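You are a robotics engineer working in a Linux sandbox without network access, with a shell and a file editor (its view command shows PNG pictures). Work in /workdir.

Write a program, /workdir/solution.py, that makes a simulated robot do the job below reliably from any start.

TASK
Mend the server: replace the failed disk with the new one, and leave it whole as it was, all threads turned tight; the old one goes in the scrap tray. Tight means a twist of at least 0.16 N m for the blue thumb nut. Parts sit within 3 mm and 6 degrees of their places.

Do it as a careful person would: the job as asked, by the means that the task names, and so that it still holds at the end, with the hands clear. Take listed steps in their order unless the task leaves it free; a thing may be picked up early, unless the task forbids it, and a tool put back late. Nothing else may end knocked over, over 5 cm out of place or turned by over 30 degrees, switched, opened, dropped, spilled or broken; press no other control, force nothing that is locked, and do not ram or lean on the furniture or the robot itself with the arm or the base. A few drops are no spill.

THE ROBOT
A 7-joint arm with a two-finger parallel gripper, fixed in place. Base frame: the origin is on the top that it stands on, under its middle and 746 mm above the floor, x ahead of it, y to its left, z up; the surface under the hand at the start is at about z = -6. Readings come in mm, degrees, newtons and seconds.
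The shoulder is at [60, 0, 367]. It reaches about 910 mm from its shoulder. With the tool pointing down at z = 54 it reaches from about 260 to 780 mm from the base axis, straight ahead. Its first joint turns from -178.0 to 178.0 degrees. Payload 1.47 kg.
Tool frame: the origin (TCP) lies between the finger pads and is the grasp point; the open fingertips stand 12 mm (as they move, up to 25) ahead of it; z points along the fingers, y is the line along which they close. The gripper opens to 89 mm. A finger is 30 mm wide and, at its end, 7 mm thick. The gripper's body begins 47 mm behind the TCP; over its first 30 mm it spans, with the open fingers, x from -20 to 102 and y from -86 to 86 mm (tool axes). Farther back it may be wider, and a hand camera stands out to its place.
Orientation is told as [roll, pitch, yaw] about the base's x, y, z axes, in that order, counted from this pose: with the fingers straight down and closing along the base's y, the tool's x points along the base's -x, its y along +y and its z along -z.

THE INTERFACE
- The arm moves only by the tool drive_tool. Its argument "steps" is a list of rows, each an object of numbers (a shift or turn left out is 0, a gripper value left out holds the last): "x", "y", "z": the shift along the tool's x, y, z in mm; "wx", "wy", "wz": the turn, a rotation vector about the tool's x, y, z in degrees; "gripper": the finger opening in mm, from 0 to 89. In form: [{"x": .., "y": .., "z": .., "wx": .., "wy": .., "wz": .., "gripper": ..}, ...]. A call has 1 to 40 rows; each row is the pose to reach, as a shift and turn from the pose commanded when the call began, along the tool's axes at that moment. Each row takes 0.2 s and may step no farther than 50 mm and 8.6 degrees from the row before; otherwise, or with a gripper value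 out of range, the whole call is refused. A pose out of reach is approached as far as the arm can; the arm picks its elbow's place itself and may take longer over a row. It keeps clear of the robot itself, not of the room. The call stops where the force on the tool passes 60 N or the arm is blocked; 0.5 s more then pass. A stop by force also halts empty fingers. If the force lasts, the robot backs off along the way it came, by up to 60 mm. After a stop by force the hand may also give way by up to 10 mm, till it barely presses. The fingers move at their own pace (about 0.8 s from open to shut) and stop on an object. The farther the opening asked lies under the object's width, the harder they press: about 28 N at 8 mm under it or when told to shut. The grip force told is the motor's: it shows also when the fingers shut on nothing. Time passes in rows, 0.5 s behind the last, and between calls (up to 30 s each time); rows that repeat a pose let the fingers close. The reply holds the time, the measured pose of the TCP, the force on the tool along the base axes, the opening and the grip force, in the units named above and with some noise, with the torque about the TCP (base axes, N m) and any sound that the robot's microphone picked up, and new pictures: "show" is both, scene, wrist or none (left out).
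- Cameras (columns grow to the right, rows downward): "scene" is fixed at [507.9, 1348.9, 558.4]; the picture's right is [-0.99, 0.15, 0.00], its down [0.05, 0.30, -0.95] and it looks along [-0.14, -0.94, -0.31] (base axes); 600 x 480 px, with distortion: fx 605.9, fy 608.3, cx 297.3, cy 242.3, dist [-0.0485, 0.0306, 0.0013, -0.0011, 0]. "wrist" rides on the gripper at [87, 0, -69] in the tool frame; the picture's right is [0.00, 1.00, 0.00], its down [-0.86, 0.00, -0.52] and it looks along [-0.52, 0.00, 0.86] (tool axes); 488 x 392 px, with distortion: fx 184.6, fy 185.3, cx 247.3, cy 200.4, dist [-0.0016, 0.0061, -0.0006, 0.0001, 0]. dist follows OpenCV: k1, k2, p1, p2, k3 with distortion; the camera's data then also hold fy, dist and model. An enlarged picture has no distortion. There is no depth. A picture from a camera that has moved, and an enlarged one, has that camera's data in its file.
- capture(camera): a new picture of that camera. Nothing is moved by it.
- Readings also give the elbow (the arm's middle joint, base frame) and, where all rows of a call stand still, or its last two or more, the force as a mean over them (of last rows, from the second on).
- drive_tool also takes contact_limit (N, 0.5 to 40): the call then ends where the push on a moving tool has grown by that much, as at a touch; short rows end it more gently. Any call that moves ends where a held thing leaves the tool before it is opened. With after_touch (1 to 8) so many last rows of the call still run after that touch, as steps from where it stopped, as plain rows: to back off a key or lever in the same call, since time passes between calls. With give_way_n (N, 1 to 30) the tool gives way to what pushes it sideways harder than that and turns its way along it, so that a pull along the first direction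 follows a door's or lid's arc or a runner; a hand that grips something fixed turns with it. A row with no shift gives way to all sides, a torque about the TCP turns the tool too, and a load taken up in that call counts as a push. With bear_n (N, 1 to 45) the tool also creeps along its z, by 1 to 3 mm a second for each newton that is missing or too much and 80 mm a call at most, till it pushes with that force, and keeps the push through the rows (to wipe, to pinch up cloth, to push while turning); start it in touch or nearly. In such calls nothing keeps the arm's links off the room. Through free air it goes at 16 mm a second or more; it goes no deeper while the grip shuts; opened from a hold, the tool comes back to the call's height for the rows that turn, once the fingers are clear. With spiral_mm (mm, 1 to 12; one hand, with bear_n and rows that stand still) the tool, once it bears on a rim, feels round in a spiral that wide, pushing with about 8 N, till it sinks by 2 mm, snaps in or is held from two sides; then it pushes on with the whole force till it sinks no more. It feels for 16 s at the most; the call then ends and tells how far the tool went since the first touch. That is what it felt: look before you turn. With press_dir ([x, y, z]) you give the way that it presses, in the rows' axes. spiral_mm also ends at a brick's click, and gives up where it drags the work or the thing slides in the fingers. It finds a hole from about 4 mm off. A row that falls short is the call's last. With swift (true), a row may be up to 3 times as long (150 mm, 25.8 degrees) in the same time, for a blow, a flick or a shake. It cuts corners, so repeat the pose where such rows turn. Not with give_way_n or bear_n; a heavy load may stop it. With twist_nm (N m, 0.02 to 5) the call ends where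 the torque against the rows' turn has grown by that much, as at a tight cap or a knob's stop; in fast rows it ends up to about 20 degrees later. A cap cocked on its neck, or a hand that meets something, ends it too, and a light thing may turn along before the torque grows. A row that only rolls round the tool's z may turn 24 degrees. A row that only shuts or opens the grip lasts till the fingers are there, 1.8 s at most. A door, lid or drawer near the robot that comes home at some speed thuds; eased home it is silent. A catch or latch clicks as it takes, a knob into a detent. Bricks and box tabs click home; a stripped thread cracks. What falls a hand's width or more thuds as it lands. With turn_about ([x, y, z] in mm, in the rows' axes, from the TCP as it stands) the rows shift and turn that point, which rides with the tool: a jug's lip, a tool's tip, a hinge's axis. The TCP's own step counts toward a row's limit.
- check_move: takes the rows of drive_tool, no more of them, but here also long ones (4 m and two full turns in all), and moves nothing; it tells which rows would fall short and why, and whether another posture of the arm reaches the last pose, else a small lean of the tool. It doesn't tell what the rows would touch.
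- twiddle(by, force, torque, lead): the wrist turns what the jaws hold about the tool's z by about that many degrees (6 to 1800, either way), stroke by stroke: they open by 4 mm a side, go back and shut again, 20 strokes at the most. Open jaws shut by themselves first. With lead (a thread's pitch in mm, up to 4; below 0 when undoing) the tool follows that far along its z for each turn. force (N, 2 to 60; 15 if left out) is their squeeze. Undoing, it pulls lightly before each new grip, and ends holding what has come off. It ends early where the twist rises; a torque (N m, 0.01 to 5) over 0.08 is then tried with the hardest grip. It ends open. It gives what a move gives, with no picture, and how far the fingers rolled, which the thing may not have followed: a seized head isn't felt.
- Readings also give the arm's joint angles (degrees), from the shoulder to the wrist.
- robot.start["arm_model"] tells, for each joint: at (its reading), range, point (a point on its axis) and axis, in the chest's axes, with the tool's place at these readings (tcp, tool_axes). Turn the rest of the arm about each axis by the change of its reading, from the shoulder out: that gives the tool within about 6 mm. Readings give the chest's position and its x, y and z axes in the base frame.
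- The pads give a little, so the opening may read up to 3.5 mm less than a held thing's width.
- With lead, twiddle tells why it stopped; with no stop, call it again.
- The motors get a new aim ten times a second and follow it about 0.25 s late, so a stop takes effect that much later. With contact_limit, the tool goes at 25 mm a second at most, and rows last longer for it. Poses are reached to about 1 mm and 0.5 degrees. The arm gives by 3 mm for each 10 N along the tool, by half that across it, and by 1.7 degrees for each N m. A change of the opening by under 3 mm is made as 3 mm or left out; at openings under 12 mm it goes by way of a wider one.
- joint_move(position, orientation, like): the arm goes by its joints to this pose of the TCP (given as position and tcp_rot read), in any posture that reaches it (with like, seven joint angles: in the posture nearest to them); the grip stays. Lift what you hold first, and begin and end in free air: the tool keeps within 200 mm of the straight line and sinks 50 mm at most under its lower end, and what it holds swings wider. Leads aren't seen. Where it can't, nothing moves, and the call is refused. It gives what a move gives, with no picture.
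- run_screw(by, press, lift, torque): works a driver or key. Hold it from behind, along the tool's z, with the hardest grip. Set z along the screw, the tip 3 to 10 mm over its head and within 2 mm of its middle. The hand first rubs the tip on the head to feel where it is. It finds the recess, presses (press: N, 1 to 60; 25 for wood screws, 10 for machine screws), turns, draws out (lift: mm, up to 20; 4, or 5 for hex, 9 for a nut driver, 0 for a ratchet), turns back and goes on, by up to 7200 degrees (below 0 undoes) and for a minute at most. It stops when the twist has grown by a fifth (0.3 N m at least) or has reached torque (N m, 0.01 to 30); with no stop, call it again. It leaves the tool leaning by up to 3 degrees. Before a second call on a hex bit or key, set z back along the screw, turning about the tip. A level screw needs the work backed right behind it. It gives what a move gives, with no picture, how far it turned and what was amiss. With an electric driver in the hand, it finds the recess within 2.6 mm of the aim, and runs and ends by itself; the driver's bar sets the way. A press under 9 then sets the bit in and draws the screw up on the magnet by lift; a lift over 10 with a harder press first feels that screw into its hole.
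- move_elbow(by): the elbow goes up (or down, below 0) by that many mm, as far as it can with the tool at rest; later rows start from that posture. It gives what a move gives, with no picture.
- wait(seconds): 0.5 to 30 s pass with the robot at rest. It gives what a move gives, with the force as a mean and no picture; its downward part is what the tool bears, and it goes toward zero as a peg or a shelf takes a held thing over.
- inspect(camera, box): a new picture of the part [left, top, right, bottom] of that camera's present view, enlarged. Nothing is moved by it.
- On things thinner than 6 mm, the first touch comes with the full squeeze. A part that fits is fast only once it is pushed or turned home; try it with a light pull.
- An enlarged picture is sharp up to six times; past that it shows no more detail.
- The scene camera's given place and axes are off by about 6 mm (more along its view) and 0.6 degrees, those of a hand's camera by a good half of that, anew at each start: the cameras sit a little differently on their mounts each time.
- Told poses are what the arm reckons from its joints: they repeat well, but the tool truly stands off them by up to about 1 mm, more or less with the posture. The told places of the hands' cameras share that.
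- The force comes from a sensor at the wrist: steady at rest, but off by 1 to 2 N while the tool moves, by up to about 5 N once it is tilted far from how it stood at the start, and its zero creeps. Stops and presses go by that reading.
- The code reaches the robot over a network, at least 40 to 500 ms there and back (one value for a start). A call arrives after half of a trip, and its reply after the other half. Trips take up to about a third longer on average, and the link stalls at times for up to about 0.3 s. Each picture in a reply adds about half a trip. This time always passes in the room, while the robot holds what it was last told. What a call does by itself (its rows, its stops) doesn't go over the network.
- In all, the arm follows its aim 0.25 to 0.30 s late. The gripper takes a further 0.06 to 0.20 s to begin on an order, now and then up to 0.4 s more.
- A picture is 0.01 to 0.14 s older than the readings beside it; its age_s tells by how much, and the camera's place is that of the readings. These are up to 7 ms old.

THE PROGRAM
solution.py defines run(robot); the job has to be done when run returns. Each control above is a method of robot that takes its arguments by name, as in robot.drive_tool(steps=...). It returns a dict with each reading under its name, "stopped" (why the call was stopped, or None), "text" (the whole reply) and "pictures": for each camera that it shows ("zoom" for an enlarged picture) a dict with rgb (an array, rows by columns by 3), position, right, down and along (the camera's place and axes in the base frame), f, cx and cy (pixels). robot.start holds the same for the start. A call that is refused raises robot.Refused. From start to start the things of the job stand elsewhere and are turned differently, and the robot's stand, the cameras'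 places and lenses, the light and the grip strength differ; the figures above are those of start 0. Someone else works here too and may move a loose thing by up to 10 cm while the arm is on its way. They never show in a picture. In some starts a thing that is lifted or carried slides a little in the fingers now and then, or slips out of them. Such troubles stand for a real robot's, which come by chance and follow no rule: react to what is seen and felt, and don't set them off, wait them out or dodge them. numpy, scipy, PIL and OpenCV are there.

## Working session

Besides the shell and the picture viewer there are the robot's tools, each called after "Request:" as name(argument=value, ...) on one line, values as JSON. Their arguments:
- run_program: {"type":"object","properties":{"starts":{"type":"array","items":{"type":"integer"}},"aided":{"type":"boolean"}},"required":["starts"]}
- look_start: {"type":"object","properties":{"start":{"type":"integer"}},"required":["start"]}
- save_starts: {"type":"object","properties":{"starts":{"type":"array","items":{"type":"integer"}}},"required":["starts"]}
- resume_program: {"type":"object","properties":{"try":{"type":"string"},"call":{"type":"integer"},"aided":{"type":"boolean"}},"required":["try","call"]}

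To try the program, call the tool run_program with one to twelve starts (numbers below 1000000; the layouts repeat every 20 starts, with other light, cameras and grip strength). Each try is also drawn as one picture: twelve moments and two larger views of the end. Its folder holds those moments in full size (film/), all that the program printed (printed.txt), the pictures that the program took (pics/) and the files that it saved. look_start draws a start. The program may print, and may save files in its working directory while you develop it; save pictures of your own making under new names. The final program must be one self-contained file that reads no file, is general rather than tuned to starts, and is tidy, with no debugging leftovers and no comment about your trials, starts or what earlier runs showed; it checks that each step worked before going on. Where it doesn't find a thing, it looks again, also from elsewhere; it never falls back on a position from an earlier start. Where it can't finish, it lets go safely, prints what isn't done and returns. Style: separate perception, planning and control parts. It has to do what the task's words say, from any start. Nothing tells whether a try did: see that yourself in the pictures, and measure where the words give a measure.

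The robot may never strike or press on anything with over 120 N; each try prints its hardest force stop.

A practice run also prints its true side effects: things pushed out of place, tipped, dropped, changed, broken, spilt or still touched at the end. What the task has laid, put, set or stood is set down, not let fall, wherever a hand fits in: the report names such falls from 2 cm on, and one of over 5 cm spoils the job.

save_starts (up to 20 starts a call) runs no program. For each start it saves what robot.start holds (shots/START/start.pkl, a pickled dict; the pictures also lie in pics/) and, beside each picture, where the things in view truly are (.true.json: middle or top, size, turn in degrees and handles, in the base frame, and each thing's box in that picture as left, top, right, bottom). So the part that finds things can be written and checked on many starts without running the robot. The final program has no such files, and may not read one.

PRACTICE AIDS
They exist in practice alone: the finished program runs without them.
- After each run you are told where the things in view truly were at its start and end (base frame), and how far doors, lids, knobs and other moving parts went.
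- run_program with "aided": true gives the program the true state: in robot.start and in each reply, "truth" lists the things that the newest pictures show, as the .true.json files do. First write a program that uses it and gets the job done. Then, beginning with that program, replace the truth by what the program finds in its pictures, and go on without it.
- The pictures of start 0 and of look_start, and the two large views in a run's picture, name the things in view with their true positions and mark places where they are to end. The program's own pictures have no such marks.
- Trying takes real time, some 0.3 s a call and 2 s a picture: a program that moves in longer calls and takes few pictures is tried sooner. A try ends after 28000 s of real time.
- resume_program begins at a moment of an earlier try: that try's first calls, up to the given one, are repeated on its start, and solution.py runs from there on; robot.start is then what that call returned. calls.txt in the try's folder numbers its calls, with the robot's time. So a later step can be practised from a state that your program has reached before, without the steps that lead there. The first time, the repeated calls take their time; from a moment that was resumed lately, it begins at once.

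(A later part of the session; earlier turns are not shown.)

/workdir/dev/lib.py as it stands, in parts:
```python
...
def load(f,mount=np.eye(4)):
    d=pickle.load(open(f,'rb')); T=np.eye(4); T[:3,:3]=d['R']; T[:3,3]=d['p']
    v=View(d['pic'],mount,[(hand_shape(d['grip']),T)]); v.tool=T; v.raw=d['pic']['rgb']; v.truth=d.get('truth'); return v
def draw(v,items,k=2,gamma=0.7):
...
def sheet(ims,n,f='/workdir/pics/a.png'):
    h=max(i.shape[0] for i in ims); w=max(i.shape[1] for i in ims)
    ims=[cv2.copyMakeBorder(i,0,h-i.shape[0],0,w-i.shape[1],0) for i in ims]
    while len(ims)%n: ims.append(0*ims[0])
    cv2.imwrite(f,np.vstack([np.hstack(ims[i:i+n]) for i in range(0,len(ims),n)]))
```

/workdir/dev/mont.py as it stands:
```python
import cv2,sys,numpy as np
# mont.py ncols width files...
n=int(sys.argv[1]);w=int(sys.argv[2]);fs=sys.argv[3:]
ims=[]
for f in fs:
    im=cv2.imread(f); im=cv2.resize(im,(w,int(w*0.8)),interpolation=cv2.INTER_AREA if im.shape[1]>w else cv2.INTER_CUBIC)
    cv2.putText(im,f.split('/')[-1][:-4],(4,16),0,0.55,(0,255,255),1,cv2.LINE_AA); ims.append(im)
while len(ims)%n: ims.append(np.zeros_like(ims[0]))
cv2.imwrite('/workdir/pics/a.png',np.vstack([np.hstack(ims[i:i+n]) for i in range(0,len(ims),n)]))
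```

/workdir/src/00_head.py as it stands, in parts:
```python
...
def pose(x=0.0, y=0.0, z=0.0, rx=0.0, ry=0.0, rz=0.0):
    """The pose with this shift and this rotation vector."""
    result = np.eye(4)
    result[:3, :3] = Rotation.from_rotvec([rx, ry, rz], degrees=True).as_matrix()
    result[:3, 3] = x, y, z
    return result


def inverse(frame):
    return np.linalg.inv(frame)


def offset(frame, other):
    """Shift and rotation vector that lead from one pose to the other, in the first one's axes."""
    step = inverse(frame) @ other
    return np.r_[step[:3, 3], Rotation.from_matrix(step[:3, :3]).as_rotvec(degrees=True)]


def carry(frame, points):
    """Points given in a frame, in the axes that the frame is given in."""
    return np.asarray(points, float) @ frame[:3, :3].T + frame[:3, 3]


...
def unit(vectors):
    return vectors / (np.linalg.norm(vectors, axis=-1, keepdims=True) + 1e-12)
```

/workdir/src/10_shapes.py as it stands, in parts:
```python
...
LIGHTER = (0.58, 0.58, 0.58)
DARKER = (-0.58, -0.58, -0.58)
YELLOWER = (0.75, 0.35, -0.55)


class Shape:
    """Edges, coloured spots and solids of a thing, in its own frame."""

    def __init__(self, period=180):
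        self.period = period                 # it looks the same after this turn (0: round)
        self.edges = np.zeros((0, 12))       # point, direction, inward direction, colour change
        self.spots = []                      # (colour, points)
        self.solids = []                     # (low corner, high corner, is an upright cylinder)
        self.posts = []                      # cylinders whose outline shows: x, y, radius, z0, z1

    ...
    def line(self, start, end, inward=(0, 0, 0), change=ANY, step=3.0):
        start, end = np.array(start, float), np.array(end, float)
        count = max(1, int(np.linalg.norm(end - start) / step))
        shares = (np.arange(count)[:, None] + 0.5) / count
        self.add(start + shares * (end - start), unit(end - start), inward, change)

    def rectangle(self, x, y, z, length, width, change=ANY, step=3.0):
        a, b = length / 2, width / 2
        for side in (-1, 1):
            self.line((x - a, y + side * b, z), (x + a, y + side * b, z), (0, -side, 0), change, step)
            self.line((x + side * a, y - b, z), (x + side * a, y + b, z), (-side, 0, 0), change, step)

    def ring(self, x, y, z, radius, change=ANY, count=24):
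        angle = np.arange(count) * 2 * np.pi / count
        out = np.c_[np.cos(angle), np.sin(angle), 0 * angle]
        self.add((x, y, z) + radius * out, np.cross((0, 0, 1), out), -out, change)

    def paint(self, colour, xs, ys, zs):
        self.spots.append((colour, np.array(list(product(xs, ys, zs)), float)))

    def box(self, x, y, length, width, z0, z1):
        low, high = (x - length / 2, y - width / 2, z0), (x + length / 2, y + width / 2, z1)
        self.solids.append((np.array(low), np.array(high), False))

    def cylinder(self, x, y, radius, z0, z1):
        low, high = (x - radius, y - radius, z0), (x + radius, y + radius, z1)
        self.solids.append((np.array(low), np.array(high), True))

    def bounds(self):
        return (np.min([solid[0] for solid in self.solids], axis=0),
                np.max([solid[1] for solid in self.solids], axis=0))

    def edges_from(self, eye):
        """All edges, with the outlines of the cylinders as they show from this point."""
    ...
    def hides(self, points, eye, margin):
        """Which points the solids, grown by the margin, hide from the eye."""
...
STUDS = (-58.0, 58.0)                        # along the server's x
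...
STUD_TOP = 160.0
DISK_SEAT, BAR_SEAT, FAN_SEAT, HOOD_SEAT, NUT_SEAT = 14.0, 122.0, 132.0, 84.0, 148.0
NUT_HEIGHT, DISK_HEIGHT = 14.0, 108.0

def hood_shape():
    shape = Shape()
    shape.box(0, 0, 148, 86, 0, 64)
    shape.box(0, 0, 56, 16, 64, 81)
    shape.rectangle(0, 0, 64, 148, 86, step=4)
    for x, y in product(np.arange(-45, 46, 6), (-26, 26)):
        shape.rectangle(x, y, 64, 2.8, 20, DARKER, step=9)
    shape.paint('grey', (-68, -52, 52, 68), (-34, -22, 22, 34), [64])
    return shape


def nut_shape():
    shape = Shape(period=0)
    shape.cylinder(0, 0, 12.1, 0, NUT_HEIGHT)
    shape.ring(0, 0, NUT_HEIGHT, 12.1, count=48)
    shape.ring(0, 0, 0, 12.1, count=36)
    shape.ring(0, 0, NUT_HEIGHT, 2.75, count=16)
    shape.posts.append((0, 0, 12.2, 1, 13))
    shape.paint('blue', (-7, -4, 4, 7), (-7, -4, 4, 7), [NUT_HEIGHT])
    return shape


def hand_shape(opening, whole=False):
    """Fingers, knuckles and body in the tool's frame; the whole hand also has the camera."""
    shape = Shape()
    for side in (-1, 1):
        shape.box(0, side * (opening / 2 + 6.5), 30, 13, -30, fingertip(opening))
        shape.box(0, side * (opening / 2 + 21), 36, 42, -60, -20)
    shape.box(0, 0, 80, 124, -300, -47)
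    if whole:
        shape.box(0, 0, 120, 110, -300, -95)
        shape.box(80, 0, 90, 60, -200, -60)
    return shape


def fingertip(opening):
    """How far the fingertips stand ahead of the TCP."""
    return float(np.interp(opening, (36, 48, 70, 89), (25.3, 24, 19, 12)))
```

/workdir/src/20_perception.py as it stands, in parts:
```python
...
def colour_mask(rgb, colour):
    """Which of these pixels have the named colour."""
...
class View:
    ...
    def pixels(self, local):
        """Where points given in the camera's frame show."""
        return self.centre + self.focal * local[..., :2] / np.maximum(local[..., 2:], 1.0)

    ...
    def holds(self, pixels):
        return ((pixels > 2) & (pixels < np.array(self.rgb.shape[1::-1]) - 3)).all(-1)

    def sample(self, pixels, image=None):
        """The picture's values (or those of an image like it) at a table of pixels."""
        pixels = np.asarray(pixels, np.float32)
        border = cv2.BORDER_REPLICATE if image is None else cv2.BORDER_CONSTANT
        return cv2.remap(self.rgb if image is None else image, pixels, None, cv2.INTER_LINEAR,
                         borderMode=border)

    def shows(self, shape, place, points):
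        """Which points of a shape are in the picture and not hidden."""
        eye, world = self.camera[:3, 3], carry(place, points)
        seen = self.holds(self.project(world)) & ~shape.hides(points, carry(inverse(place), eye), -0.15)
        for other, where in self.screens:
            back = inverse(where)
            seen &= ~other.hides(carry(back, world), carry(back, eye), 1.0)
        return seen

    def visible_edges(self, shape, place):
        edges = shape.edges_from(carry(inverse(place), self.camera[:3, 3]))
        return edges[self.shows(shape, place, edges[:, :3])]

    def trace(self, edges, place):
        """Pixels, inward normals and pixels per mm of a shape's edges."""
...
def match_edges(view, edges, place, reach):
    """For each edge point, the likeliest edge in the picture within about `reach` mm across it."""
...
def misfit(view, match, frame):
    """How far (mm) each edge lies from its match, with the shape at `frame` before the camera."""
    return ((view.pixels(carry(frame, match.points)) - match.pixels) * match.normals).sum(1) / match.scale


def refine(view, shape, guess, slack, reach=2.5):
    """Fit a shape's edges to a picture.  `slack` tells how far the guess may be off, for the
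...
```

View /workdir/pics/a.png

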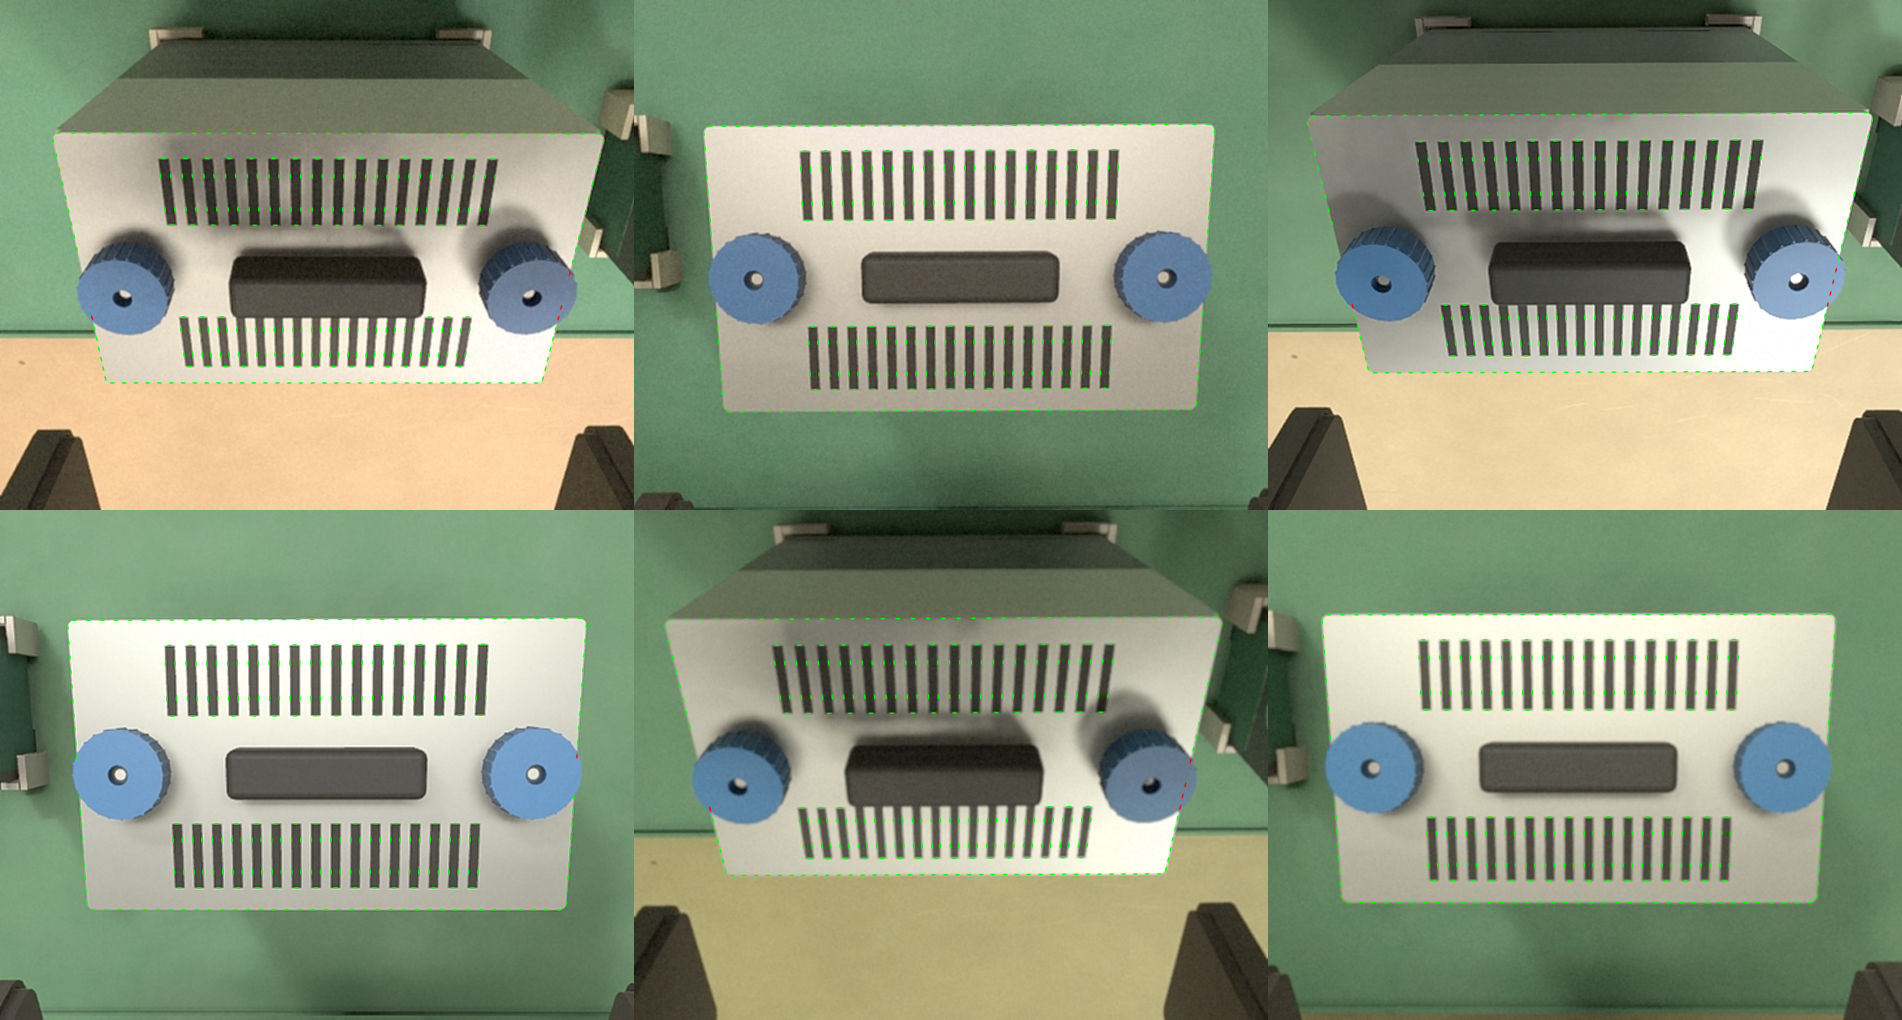

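```bash
cd /workdir
cat dev/e5.py | head -40; python3 dev/mont.py 5 384 runs/008_start1/{hood0,hood1,hood2,fan0,fan1,fan2}.png runs/009_start1/{f0,f2,b0,b2,d0,d2,d3,d4}.png runs/010_start1/{w,n0,n2}.png runs/007_start1/{h,nutdown}.png runs/005_start1/az.png; ls runs/00[2-6]_start1/*.pkl runs/013_start1/*.pkl
```

```text
def unscrew(x,sx):
    x.move(x.W([sx,0,230]),x.T(-100),grip=32)
    x.settle(x.W([sx,0,200]),x.T(-100))
    x.dz(-19,contact_limit=8); x.brief('down')
    for i in range(12):
        x.grip(15,True)
        x.spin(-260,-0.72,step=24); x.brief('spin')
        if i>=6:
            x.dz(3,step=1,contact_limit=5); x.brief('pull')
            if not x.last['stopped']:
                x.dz(5,step=1,contact_limit=5); x.brief('pull2')
                if not x.last['stopped']: break
        x.grip(32,True)
        x.spin(260,0.3,step=24); x.settle(x.W([sx,0,181.5+0.4*i]),x.T(-100),n=1); x.brief('back')
    x.dz(25); x.brief('up')
def run(robot):
    x=X(robot); x.setcase([399.8,-338.8,-2],-77)
    x.dz(20)
    x.put([-170,-100],27,x.T(-90),40,hi=240); x.dz(30)
    x.move(x.W([-170,-100,250]))
    x.move(x.W([0,0,250]),x.T(0),grip=30); x.look('hood0',[0,0,150],90)
    x.settle(x.W([0,0,200]),x.T(0)); x.look('hood1',[0,0,150],60); x.dz(-24,contact_limit=8); x.grip(0,True); x.brief('hood')
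    x.dz(15,step=3,contact_limit=15); x.brief('lift'); x.dz(80,contact_limit=15); x.brief('lift'); x.call('wait',seconds=1)
    x.slook('s1',[0,0,170],130); x.look('hood2',[0,0,240],90)
    x.put([-160,50],92,x.T(90),30,hi=275); x.dz(60)
    x.move(x.W([-160,50,260]));x.move(x.W([0,0,230]),x.T(90),grip=89)
    x.truth(x.look('fan0',[0,0,135],90)); x.slook('s2',[0,0,110],100)
    x.move(x.W([0,-20,230]),x.T(90,30)); x.look('fan1',[0,0,135],90)
    x.move(x.W([0,0,230]),x.T(0)); x.look('fan2',[0,0,135],70)
runs/004_start1/leaf.pkl
runs/004_start1/leaf0.pkl
runs/004_start1/leaf1.pkl
runs/004_start1/leaf2.pkl
runs/004_start1/leaf3.pkl
runs/004_start1/nut.pkl
runs/004_start1/nut2.pkl
runs/004_start1/nut2z.pkl
runs/004_start1/nut3.pkl
runs/004_start1/nutz.pkl
runs/004_start1/s.pkl
runs/004_start1/top.pkl
runs/004_start1/top2.pkl
runs/005_start1/a.pkl
runs/005_start1/az.pkl
runs/005_start1/b.pkl
runs/005_start1/bz.pkl
runs/005_start1/c0.pkl
runs/005_start1/c1.pkl
runs/005_start1/s.pkl
runs/006_start1/n-58.pkl
runs/006_start1/nz-58.pkl
runs/013_start1/h0.pkl
```

View /workdir/pics/a.png

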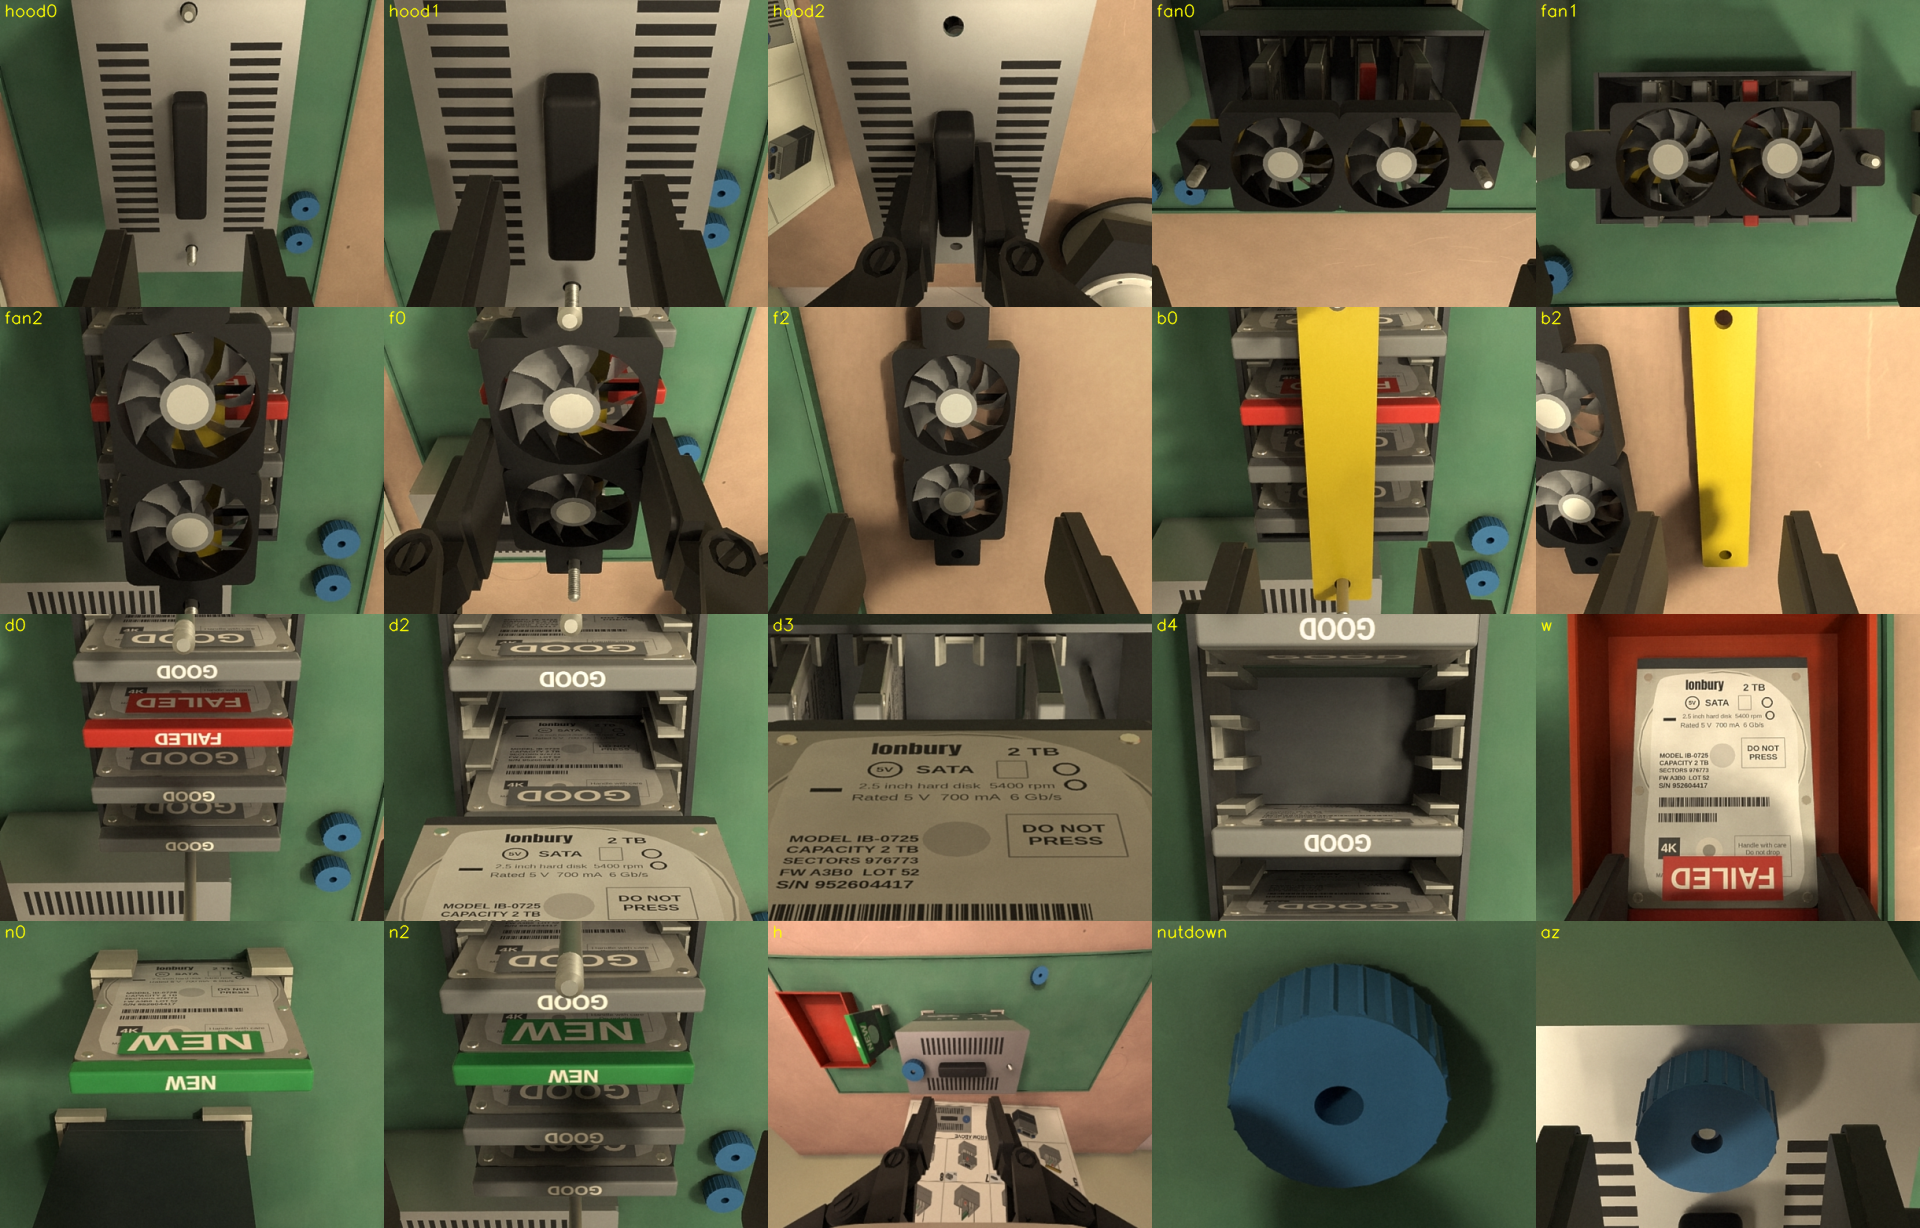

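```bash
cd /workdir && python3 - <<'E'
s=open('src/10_shapes.py').read()
i=s.index('def hood_shape():'); j=s.index('def hand_shape(')
s=s[:i]+'''def hood_shape():
    shape = Shape(repeat=6)
    shape.box(0, 0, 148, 86, 0, 64)
    shape.box(0, 0, 52, 14, 64, 81)
    shape.rectangle(0, 0, 64, 148, 86)
    for x, y in product(np.arange(-45, 46, 6), (-26, 26)):
        shape.rectangle(x, y, 64, 2.8, 20, DARKER, step=9)
    for x in STUDS:
        shape.ring(x, 0, 64, 3.6, DARKER, count=16)
    shape.paint('grey', (-68, -52, 52, 68), (-34, -22, 22, 34), [64])
    return shape


def fan_shape():
    shape = Shape()
    shape.box(0, 0, 96, 48, 0, 14)
    shape.box(0, 0, 134, 24, 0, 14)
    for end, side, z in product((-1, 1), (-1, 1), (0, 14)):
        shape.line((end * 5, side * 24, z), (end * 43, side * 24, z))
        shape.line((end * 49, side * 12, z), (end * 65, side * 12, z))
        shape.line((end * 67, 0, z), (end * 67, side * 10, z), step=2)
    for end in (-1, 1):
        shape.ring(end * 24, 0, 14, 6.2, LIGHTER)
        shape.ring(end * 24, 0, 14, 8.5)
        shape.ring(end * 24, 0, 14, 21.7)
    shape.paint('grey', (-50, -24, 0, 24, 50), (-7, 7), [14])
    return shape


def bar_shape():
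    shape = Shape()
    shape.box(0, 0, 134, 24, 0, 10)
    for z, side in product((0, 10), (-1, 1)):
        shape.line((-65, side * 12, z), (65, side * 12, z), step=4)
        shape.line((side * 67, -10, z), (side * 67, 10, z), step=1.5)
    for x in STUDS:
        shape.ring(x, 0, 10, 3.6, count=16)
    shape.paint('yellow', np.arange(-60, 61, 15), (-8, 8), [10])
    return shape


def nut_shape():
    shape = Shape(period=0)
    shape.cylinder(0, 0, 12.1, 0, NUT_HEIGHT)
    shape.ring(0, 0, NUT_HEIGHT, 12.1, count=48)
    shape.ring(0, 0, 0, 12.1, count=36)
    shape.ring(0, 0, NUT_HEIGHT, 2.75, count=16)
    shape.posts.append((0, 0, 12.2, 1, 13))
    shape.paint('blue', (-7, -4, 4, 7), (-7, -4, 4, 7), [NUT_HEIGHT])
    return shape


def disk_shape(cap_colour):
    shape = Shape()
    shape.box(0, 0, 7, 70, 0, 107.7)
    for side in (-1, 1):
        shape.line((side * 3.5, -33, 107.7), (side * 3.5, 33, 107.7))
        shape.line((-2.7, side * 35, 107.7), (2.7, side * 35, 107.7), step=0.8)
        shape.line((side * 3.5, -33, 100), (side * 3.5, 33, 100), step=6)
        shape.line((side * 3.5, -33, 0), (side * 3.5, 33, 0))
        for face in (-3.5, 3.5):
            shape.line((face, side * 35, 30), (face, side * 35, 106), step=5)
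    shape.paint(cap_colour, [0], (-31, -27, -23, -19, 19, 23, 27, 31), [DISK_HEIGHT])
    return shape


def tray_shape():
    shape = Shape()
    shape.walls(106, 140, 4, 30)
    shape.rectangle(0, 0, 30, 106, 140, step=4)
    shape.rectangle(0, 0, 30, 98, 132, step=8)
    shape.rectangle(0, 0, 0, 106, 140, step=8)
    shape.paint('red', (-46, 46), np.arange(-60, 61, 20), [30])
    return shape


def stud_shape(places=(0.0,), foot=NUT_SEAT + 2):
    shape = Shape(period=0)
    for x in places:
        shape.cylinder(x, 0, 3, 0, STUD_TOP - 1.3)
        shape.ring(x, 0, STUD_TOP, 1.7, count=16)
        shape.ring(x, 0, STUD_TOP - 1.3, 3, count=20)
        shape.posts.append((x, 0, 3, foot, STUD_TOP - 2))
    return shape


def case_shape():
    shape = stud_shape(STUDS, foot=125)
    shape.period = 180
    shape.walls(148, 86, 2.5, HOOD_SEAT)
    shape.rectangle(0, 0, HOOD_SEAT, 148, 86, step=4)
    return shape


def mat_shape():
    shape = Shape()
    shape.box(0, 0, 660, 280, -6, 0)
    shape.rectangle(0, 0, 0, 660, 280, step=12)
    shape.paint('green', np.arange(-315, 316, 70), (-125, 125), [0])
    return shape


'''+s[j:]
s=s.replace('''    def __init__(self, period=180):
        self.period = period                 # it looks the same after this turn (0: round)
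''','''    def __init__(self, period=180, repeat=0):
        self.period = period                 # it looks the same after this turn (0: round)
        self.repeat = repeat                 # it looks much the same after this shift along x
''')
s=s.replace('''    def cylinder(self''','''    def walls(self, length, width, thickness, height):
        for side in (-1, 1):
            self.box(0, side * (width - thickness) / 2, length, thickness, 0, height)
            self.box(side * (length - thickness) / 2, 0, thickness, width, 0, height)

    def cylinder(self''')
s=s.replace('(25.3, 24, 19, 12)','(24, 23, 18, 12)').replace('YELLOWER = (0.75, 0.35, -0.55)\n','')
open('src/10_shapes.py','w').write(s)
s=open('src/20_perception.py').read()
s=s.replace('''        for other, where in self.screens:
            back = inverse(where)
            seen &= ~other.hides(carry(back, world), carry(back, eye), 1.0)
''','''        lifted = world + 3 * unit(eye - world)       # clear of whatever the thing lies on
        for other, where in self.screens:
            if other is not shape:
                back = inverse(where)
                seen &= ~other.hides(carry(back, lifted), carry(back, eye), 0.8)
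''')
s=s.replace('''    def visible_edges(self''','''    def grain(self, blur):
        """The way that edges run at each pixel, as cosine and sine of twice their angle."""
        across, down = (cv2.Sobel(self.rgb, -1, *order) / (8 * (self.rgb.mean(2, keepdims=True) + 40))
                        for order in ((1, 0), (0, 1)))
        power = (across ** 2 + down ** 2).sum(2, keepdims=True)
        field = np.dstack([(across ** 2 - down ** 2).sum(2), (2 * across * down).sum(2)])
        field = cv2.GaussianBlur(field / (power + 0.03 ** 2), (0, 0), blur) * max(1.0, blur / 1.5)
        return field / np.maximum(1, np.linalg.norm(field, axis=2, keepdims=True))

    def visible_edges(self''')
s+='''def search(view, shape, guess, radius, turn, count=6):
    """The likeliest poses of a shape within this distance and turn of a guess, at its height."""
    low, high = shape.bounds()
    scale = view.focal / np.linalg.norm(carry(guess, (0, 0, high[2])) - view.camera[:3, 3])
    step = max(min(radius / 12, 2.0), 1.2 / scale)
    grain = view.grain(0.7 * step * scale)
    masks = {colour: colour_mask(view.rgb, colour).astype(np.float32) for colour, _ in shape.spots}
    turn = min(turn, shape.period / 2)
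    angles = np.linspace(-turn, turn, 1 + 2 * int(np.radians(turn) * max(high[:2]) / (1.5 * step) + 0.5))
    tiles = int(np.ceil(radius / 40))
    centres = (2 * np.arange(tiles) + 1 - tiles) * radius / tiles
    fine = np.arange(-radius / tiles, radius / tiles, step)
    shifts = np.array([(x, y, 0) for x, y in product(fine, fine)])
    moved = (shifts @ view.camera[:3, :3])[:, None].astype(np.float32)
    ranked = []
    for x, y, angle in product(centres, centres, angles):
        place = pose(*guess[:3, 3] + (x, y, 0), rz=angle) @ pose(*-guess[:3, 3]) @ guess
        frame = inverse(view.camera) @ place
        if not view.holds(view.pixels(carry(frame, (0, 0, high[2])) + moved)).any():
            continue
        eye = inverse(frame)[:3, 3]
        edges = shape.edges_from(eye)
        edges = edges[~shape.hides(edges[:, :3], eye, -0.15)]
        edges = edges[np.linspace(0, len(edges) - 1, min(len(edges), 110)).astype(int)]
        normals = view.trace(edges, place)[1]
        doubled = np.c_[normals[:, 0] ** 2 - normals[:, 1] ** 2, 2 * normals[:, 0] * normals[:, 1]]
        met = view.sample(view.pixels(carry(frame, edges[:, :3]).astype(np.float32) + moved), grain)
        score = met.reshape(len(shifts), -1) @ doubled.ravel() / len(edges)
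        for colour, points in shape.spots:
            score += 0.4 * view.sample(view.pixels(carry(frame, points) + moved), masks[colour]).mean(1)
        ranked += [(score[k], pose(*shifts[k]) @ place) for k in np.argsort(-score)[:12]]
    chosen = []
    for _, place in sorted(ranked, key=lambda entry: -entry[0]):
        if all(np.linalg.norm(carry(place, low) - carry(other, low)) > 2.5 * step for other in chosen):
            chosen.append(place)
            if len(chosen) == count:
                break
    return chosen


def locate(view, shape, guess, slack, radius=8, turn=6):
    """The best fit of a shape near a guess."""
    fits = [refine(view, shape, start, slack) for start in [guess] + search(view, shape, guess, radius, turn)]
    best = max(fits, key=lambda fit: fit.support)
    if shape.repeat:
        fits += [refine(view, shape, best.pose @ pose(k * shape.repeat), slack) for k in (-2, -1, 1, 2)]
    return max(fits, key=lambda fit: fit.support)


'''
open('src/20_perception.py','w').write(s)
E
cat >> dev/lib.py <<'E'
_add=Shape.add
def _add2(self,points,along,inward,change):
    self.groups=getattr(self,'groups',[])+[(len(self.edges),len(self.edges)+len(points))]; _add(self,points,along,inward,change)
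Shape.add=_add2
def groups(v,shape,place,reach=1.0):
    for a,b in shape.groups:
        e=shape.edges[a:b].copy(); mid=e[:,:3].mean(0); r=np.linalg.norm(e[0,:3]-mid)
        if not e[:,6:9].any():
            lo,hi=shape.bounds(); e[:,6:9]=unit(((lo+hi)/2-e[:,:3])*(1,1,0))
        e=e[v.shows(shape,place,e[:,:3])]
        if len(e)<3: continue
        m=match_edges(v,e,place,reach); err=misfit(v,m,inverse(v.camera)@place); ok=m.weights>0
        print('     ',mid.round(1),'r%.1f'%r,len(e),'found %.2f'%ok.mean(),'outward %.2f +- %.2f'%(np.median(err[ok]),err[ok].std()) if ok.any() else '')
E
cat > dev/t2.py <<'E'
exec(open('/workdir/dev/lib.py').read())
c=pose(399.8,-338.8,-0.7,rz=-77)
H,F,B,N,T,S,C=hood_shape(),fan_shape(),bar_shape(),nut_shape(),tray_shape(),stud_shape(),case_shape()
DR,DG=disk_shape('red'),disk_shape('green'); GD=disk_shape('grey')
disks=[(GD,c@pose(x,0,14)) for x in (-36,-12,36)]
cs=[(C,c)]
L={'a':[('008_start1/fan1',F,pose(z=132),cs),('008_start1/fan2',F,pose(z=132),cs),('009_start1/f2',F,pose(0,-190,-6),[]),('009_start1/f1',F,pose(z=172),[]),('009_start1/b2',B,pose(0,-260,-6),[]),('008_start1/hood2',H,pose(z=179),[])],
'b':[('009_start1/d0',DR,pose(12,0,14),cs+disks),('010_start1/n0',DG,pose(150,-19,0),[]),('007_start1/nutdown',N,pose(-130,-101,0),[]),('007_start1/stud',S,pose(-58,0,0),[]),('008_start1/fan1',C,pose(),[(F,c@pose(z=132)),(B,c@pose(z=122))]+disks),('010_start1/n1',DG,pose(12,0,129),[])]}[sys.argv[1]]
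ims=[]
for f,sh,p,scr in L:
    v=load('runs/'+f+'.pkl'); v.screens+=scr; t=time.time()
    sl=(4,4,4,.3,.3,2) if sh.period else (4,4,4,.3,.3,.01)
    r=locate(v,sh,c@p,sl); print(f,offset(c@p,r.pose),round(r.support,2),round(time.time()-t,2))
    if sh is not H: groups(v,sh,r.pose)
    else: H.groups=H.groups[-2:]; groups(v,sh,r.pose)
    ims.append(draw(v,[(sh,r.pose)],1.35))
sheet(ims,3)
E
python3 dev/t2.py a
```

```text
008_start1/fan1 [-1.07  0.91  9.25 -0.1  -0.13  0.37] 0.99 0.15
      [-24. -24.  14.] r17.4 12 found 1.00 outward -0.01 +- 0.12
      [-57. -12.  14.] r6.4 5 found 1.00 outward 0.01 +- 0.03
      [-67.  -5.  14.] r4.0 5 found 1.00 outward -0.09 +- 0.02
      [-57.  12.   0.] r6.4 4 found 1.00 outward 0.05 +- 0.44
      [-24.  24.  14.] r17.4 12 found 1.00 outward 0.01 +- 0.04
      [-57.  12.  14.] r6.4 5 found 1.00 outward 0.02 +- 0.32
      [-67.   5.  14.] r4.0 5 found 1.00 outward -0.06 +- 0.02
      [ 24. -24.  14.] r17.4 12 found 1.00 outward 0.02 +- 0.31
      [ 57. -12.  14.] r6.4 5 found 1.00 outward 0.04 +- 0.03
      [67. -5. 14.] r4.0 5 found 1.00 outward -0.01 +- 0.01
      [57. 12.  0.] r6.4 4 found 1.00 outward 0.14 +- 0.32
      [24. 24. 14.] r17.4 12 found 1.00 outward 0.03 +- 0.01
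      [57. 12. 14.] r6.4 5 found 1.00 outward 0.25 +- 0.15
      [67.  5. 14.] r4.0 5 found 1.00 outward -0.02 +- 0.02
      [-24.  -0.  14.] r6.2 24 found 1.00 outward 0.11 +- 0.05
      [-24.  -0.  14.] r8.5 24 found 1.00 outward -0.04 +- 0.07
      [-24.  -0.  14.] r21.7 24 found 1.00 outward 0.15 +- 0.16
      [24. -0. 14.] r6.2 24 found 1.00 outward 0.13 +- 0.06
      [24. -0. 14.] r8.5 24 found 1.00 outward -0.02 +- 0.08
      [24. -0. 14.] r21.7 24 found 1.00 outward 0.18 +- 0.14
008_start1/fan2 [ 5.39  1.2   7.93  0.03 -0.06  0.78] 0.96 0.15
      [-24. -24.  14.] r17.4 12 found 1.00 outward -0.04 +- 0.03
      [-57. -12.  14.] r6.4 4 found 1.00 outward -0.06 +- 0.01
      [-24.  24.  14.] r17.4 12 found 1.00 outward -0.00 +- 0.25
      [-57.  12.  14.] r6.4 4 found 1.00 outward -0.04 +- 0.02
      [ 24. -24.  14.] r17.4 12 found 1.00 outward 0.00 +- 0.03
      [24. 24. 14.] r17.4 12 found 1.00 outward 0.04 +- 0.28
      [-24.  -0.  14.] r6.2 24 found 1.00 outward 0.12 +- 0.06
      [-24.  -0.  14.] r8.5 24 found 1.00 outward -0.06 +- 0.12
      [-24.  -0.  14.] r21.7 24 found 0.96 outward 0.09 +- 0.36
      [24. -0. 14.] r6.2 24 found 1.00 outward 0.14 +- 0.04
      [24. -0. 14.] r8.5 24 found 1.00 outward -0.06 +- 0.03
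      [24. -0. 14.] r21.7 24 found 0.96 outward 0.16 +- 0.30
009_start1/f2 [ 6.13  1.12  7.32  0.03 -0.06  0.86] 0.98 0.12
      [-24. -24.  14.] r17.4 12 found 1.00 outward -0.03 +- 0.02
      [-57. -12.  14.] r6.4 5 found 1.00 outward -0.02 +- 0.02
      [-67.  -5.  14.] r4.0 5 found 1.00 outward -0.01 +- 0.01
      [-24.  24.  14.] r17.4 12 found 1.00 outward 0.01 +- 0.03
      [-57.  12.  14.] r6.4 5 found 1.00 outward -0.02 +- 0.04
      [-67.   5.  14.] r4.0 5 found 1.00 outward 0.01 +- 0.01
      [ 24. -24.  14.] r17.4 12 found 1.00 outward -0.02 +- 0.01
      [ 57. -12.  14.] r6.4 4 found 1.00 outward -0.02 +- 0.03
      [24. 24. 14.] r17.4 12 found 1.00 outward 0.05 +- 0.11
      [57. 12. 14.] r6.4 4 found 1.00 outward 0.02 +- 0.01
      [-24.  -0.  14.] r6.2 24 found 1.00 outward 0.09 +- 0.11
      [-24.  -0.  14.] r8.5 24 found 1.00 outward -0.14 +- 0.37
      [-24.  -0.  14.] r21.7 24 found 0.96 outward 0.11 +- 0.20
      [24. -0. 14.] r6.2 24 found 1.00 outward 0.13 +- 0.04
      [24. -0. 14.] r8.5 24 found 1.00 outward -0.05 +- 0.04
      [24. -0. 14.] r21.7 24 found 1.00 outward 0.17 +- 0.28
009_start1/f1 [ 6.17  1.71  6.7  -0.02 -0.19  0.45] 0.98 0.13
      [-24. -24.  14.] r17.4 12 found 1.00 outward 0.02 +- 0.06
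      [-57. -12.  14.] r6.4 5 found 1.00 outward -0.02 +- 0.03
      [-24.  24.  14.] r17.4 3 found 1.00 outward -0.01 +- 0.01
      [-57.  12.  14.] r6.4 5 found 1.00 outward -0.03 +- 0.03
      [ 24. -24.  14.] r17.4 12 found 1.00 outward 0.07 +- 0.09
      [24. 24. 14.] r17.4 11 found 1.00 outward 0.07 +- 0.08
      [-24.  -0.  14.] r6.2 24 found 1.00 outward 0.07 +- 0.05
      [-24.  -0.  14.] r8.5 24 found 1.00 outward -0.09 +- 0.15
      [-24.  -0.  14.] r21.7 24 found 1.00 outward 0.15 +- 0.36
      [24. -0. 14.] r6.2 24 found 1.00 outward 0.12 +- 0.03
      [24. -0. 14.] r8.5 24 found 1.00 outward -0.06 +- 0.06
      [24. -0. 14.] r21.7 24 found 1.00 outward 0.18 +- 0.32
009_start1/b2 [ 6.19  1.66  7.39  0.03 -0.27  0.21] 0.84 0.11
      [  0. -12.  10.] r63.0 31 found 1.00 outward 0.04 +- 0.03
      [-67.  -0.  10.] r9.2 13 found 1.00 outward -0.04 +- 0.05
      [ 0. 12. 10.] r63.0 31 found 1.00 outward 0.04 +- 0.02
      [-58.  -0.  10.] r3.6 16 found 1.00 outward -0.38 +- 0.06
      [58. -0. 10.] r3.6 16 found 1.00 outward -0.43 +- 0.15
008_start1/hood2 [-0.47 -1.35  0.23 -0.06 -0.03  0.67] 0.4 0.17
      [-58.  -0.  64.] r3.6 16 found 0.06 outward 1.26 +- 0.00
      [58. -0. 64.] r3.6 16 found 0.06 outward 0.79 +- 0.00
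```

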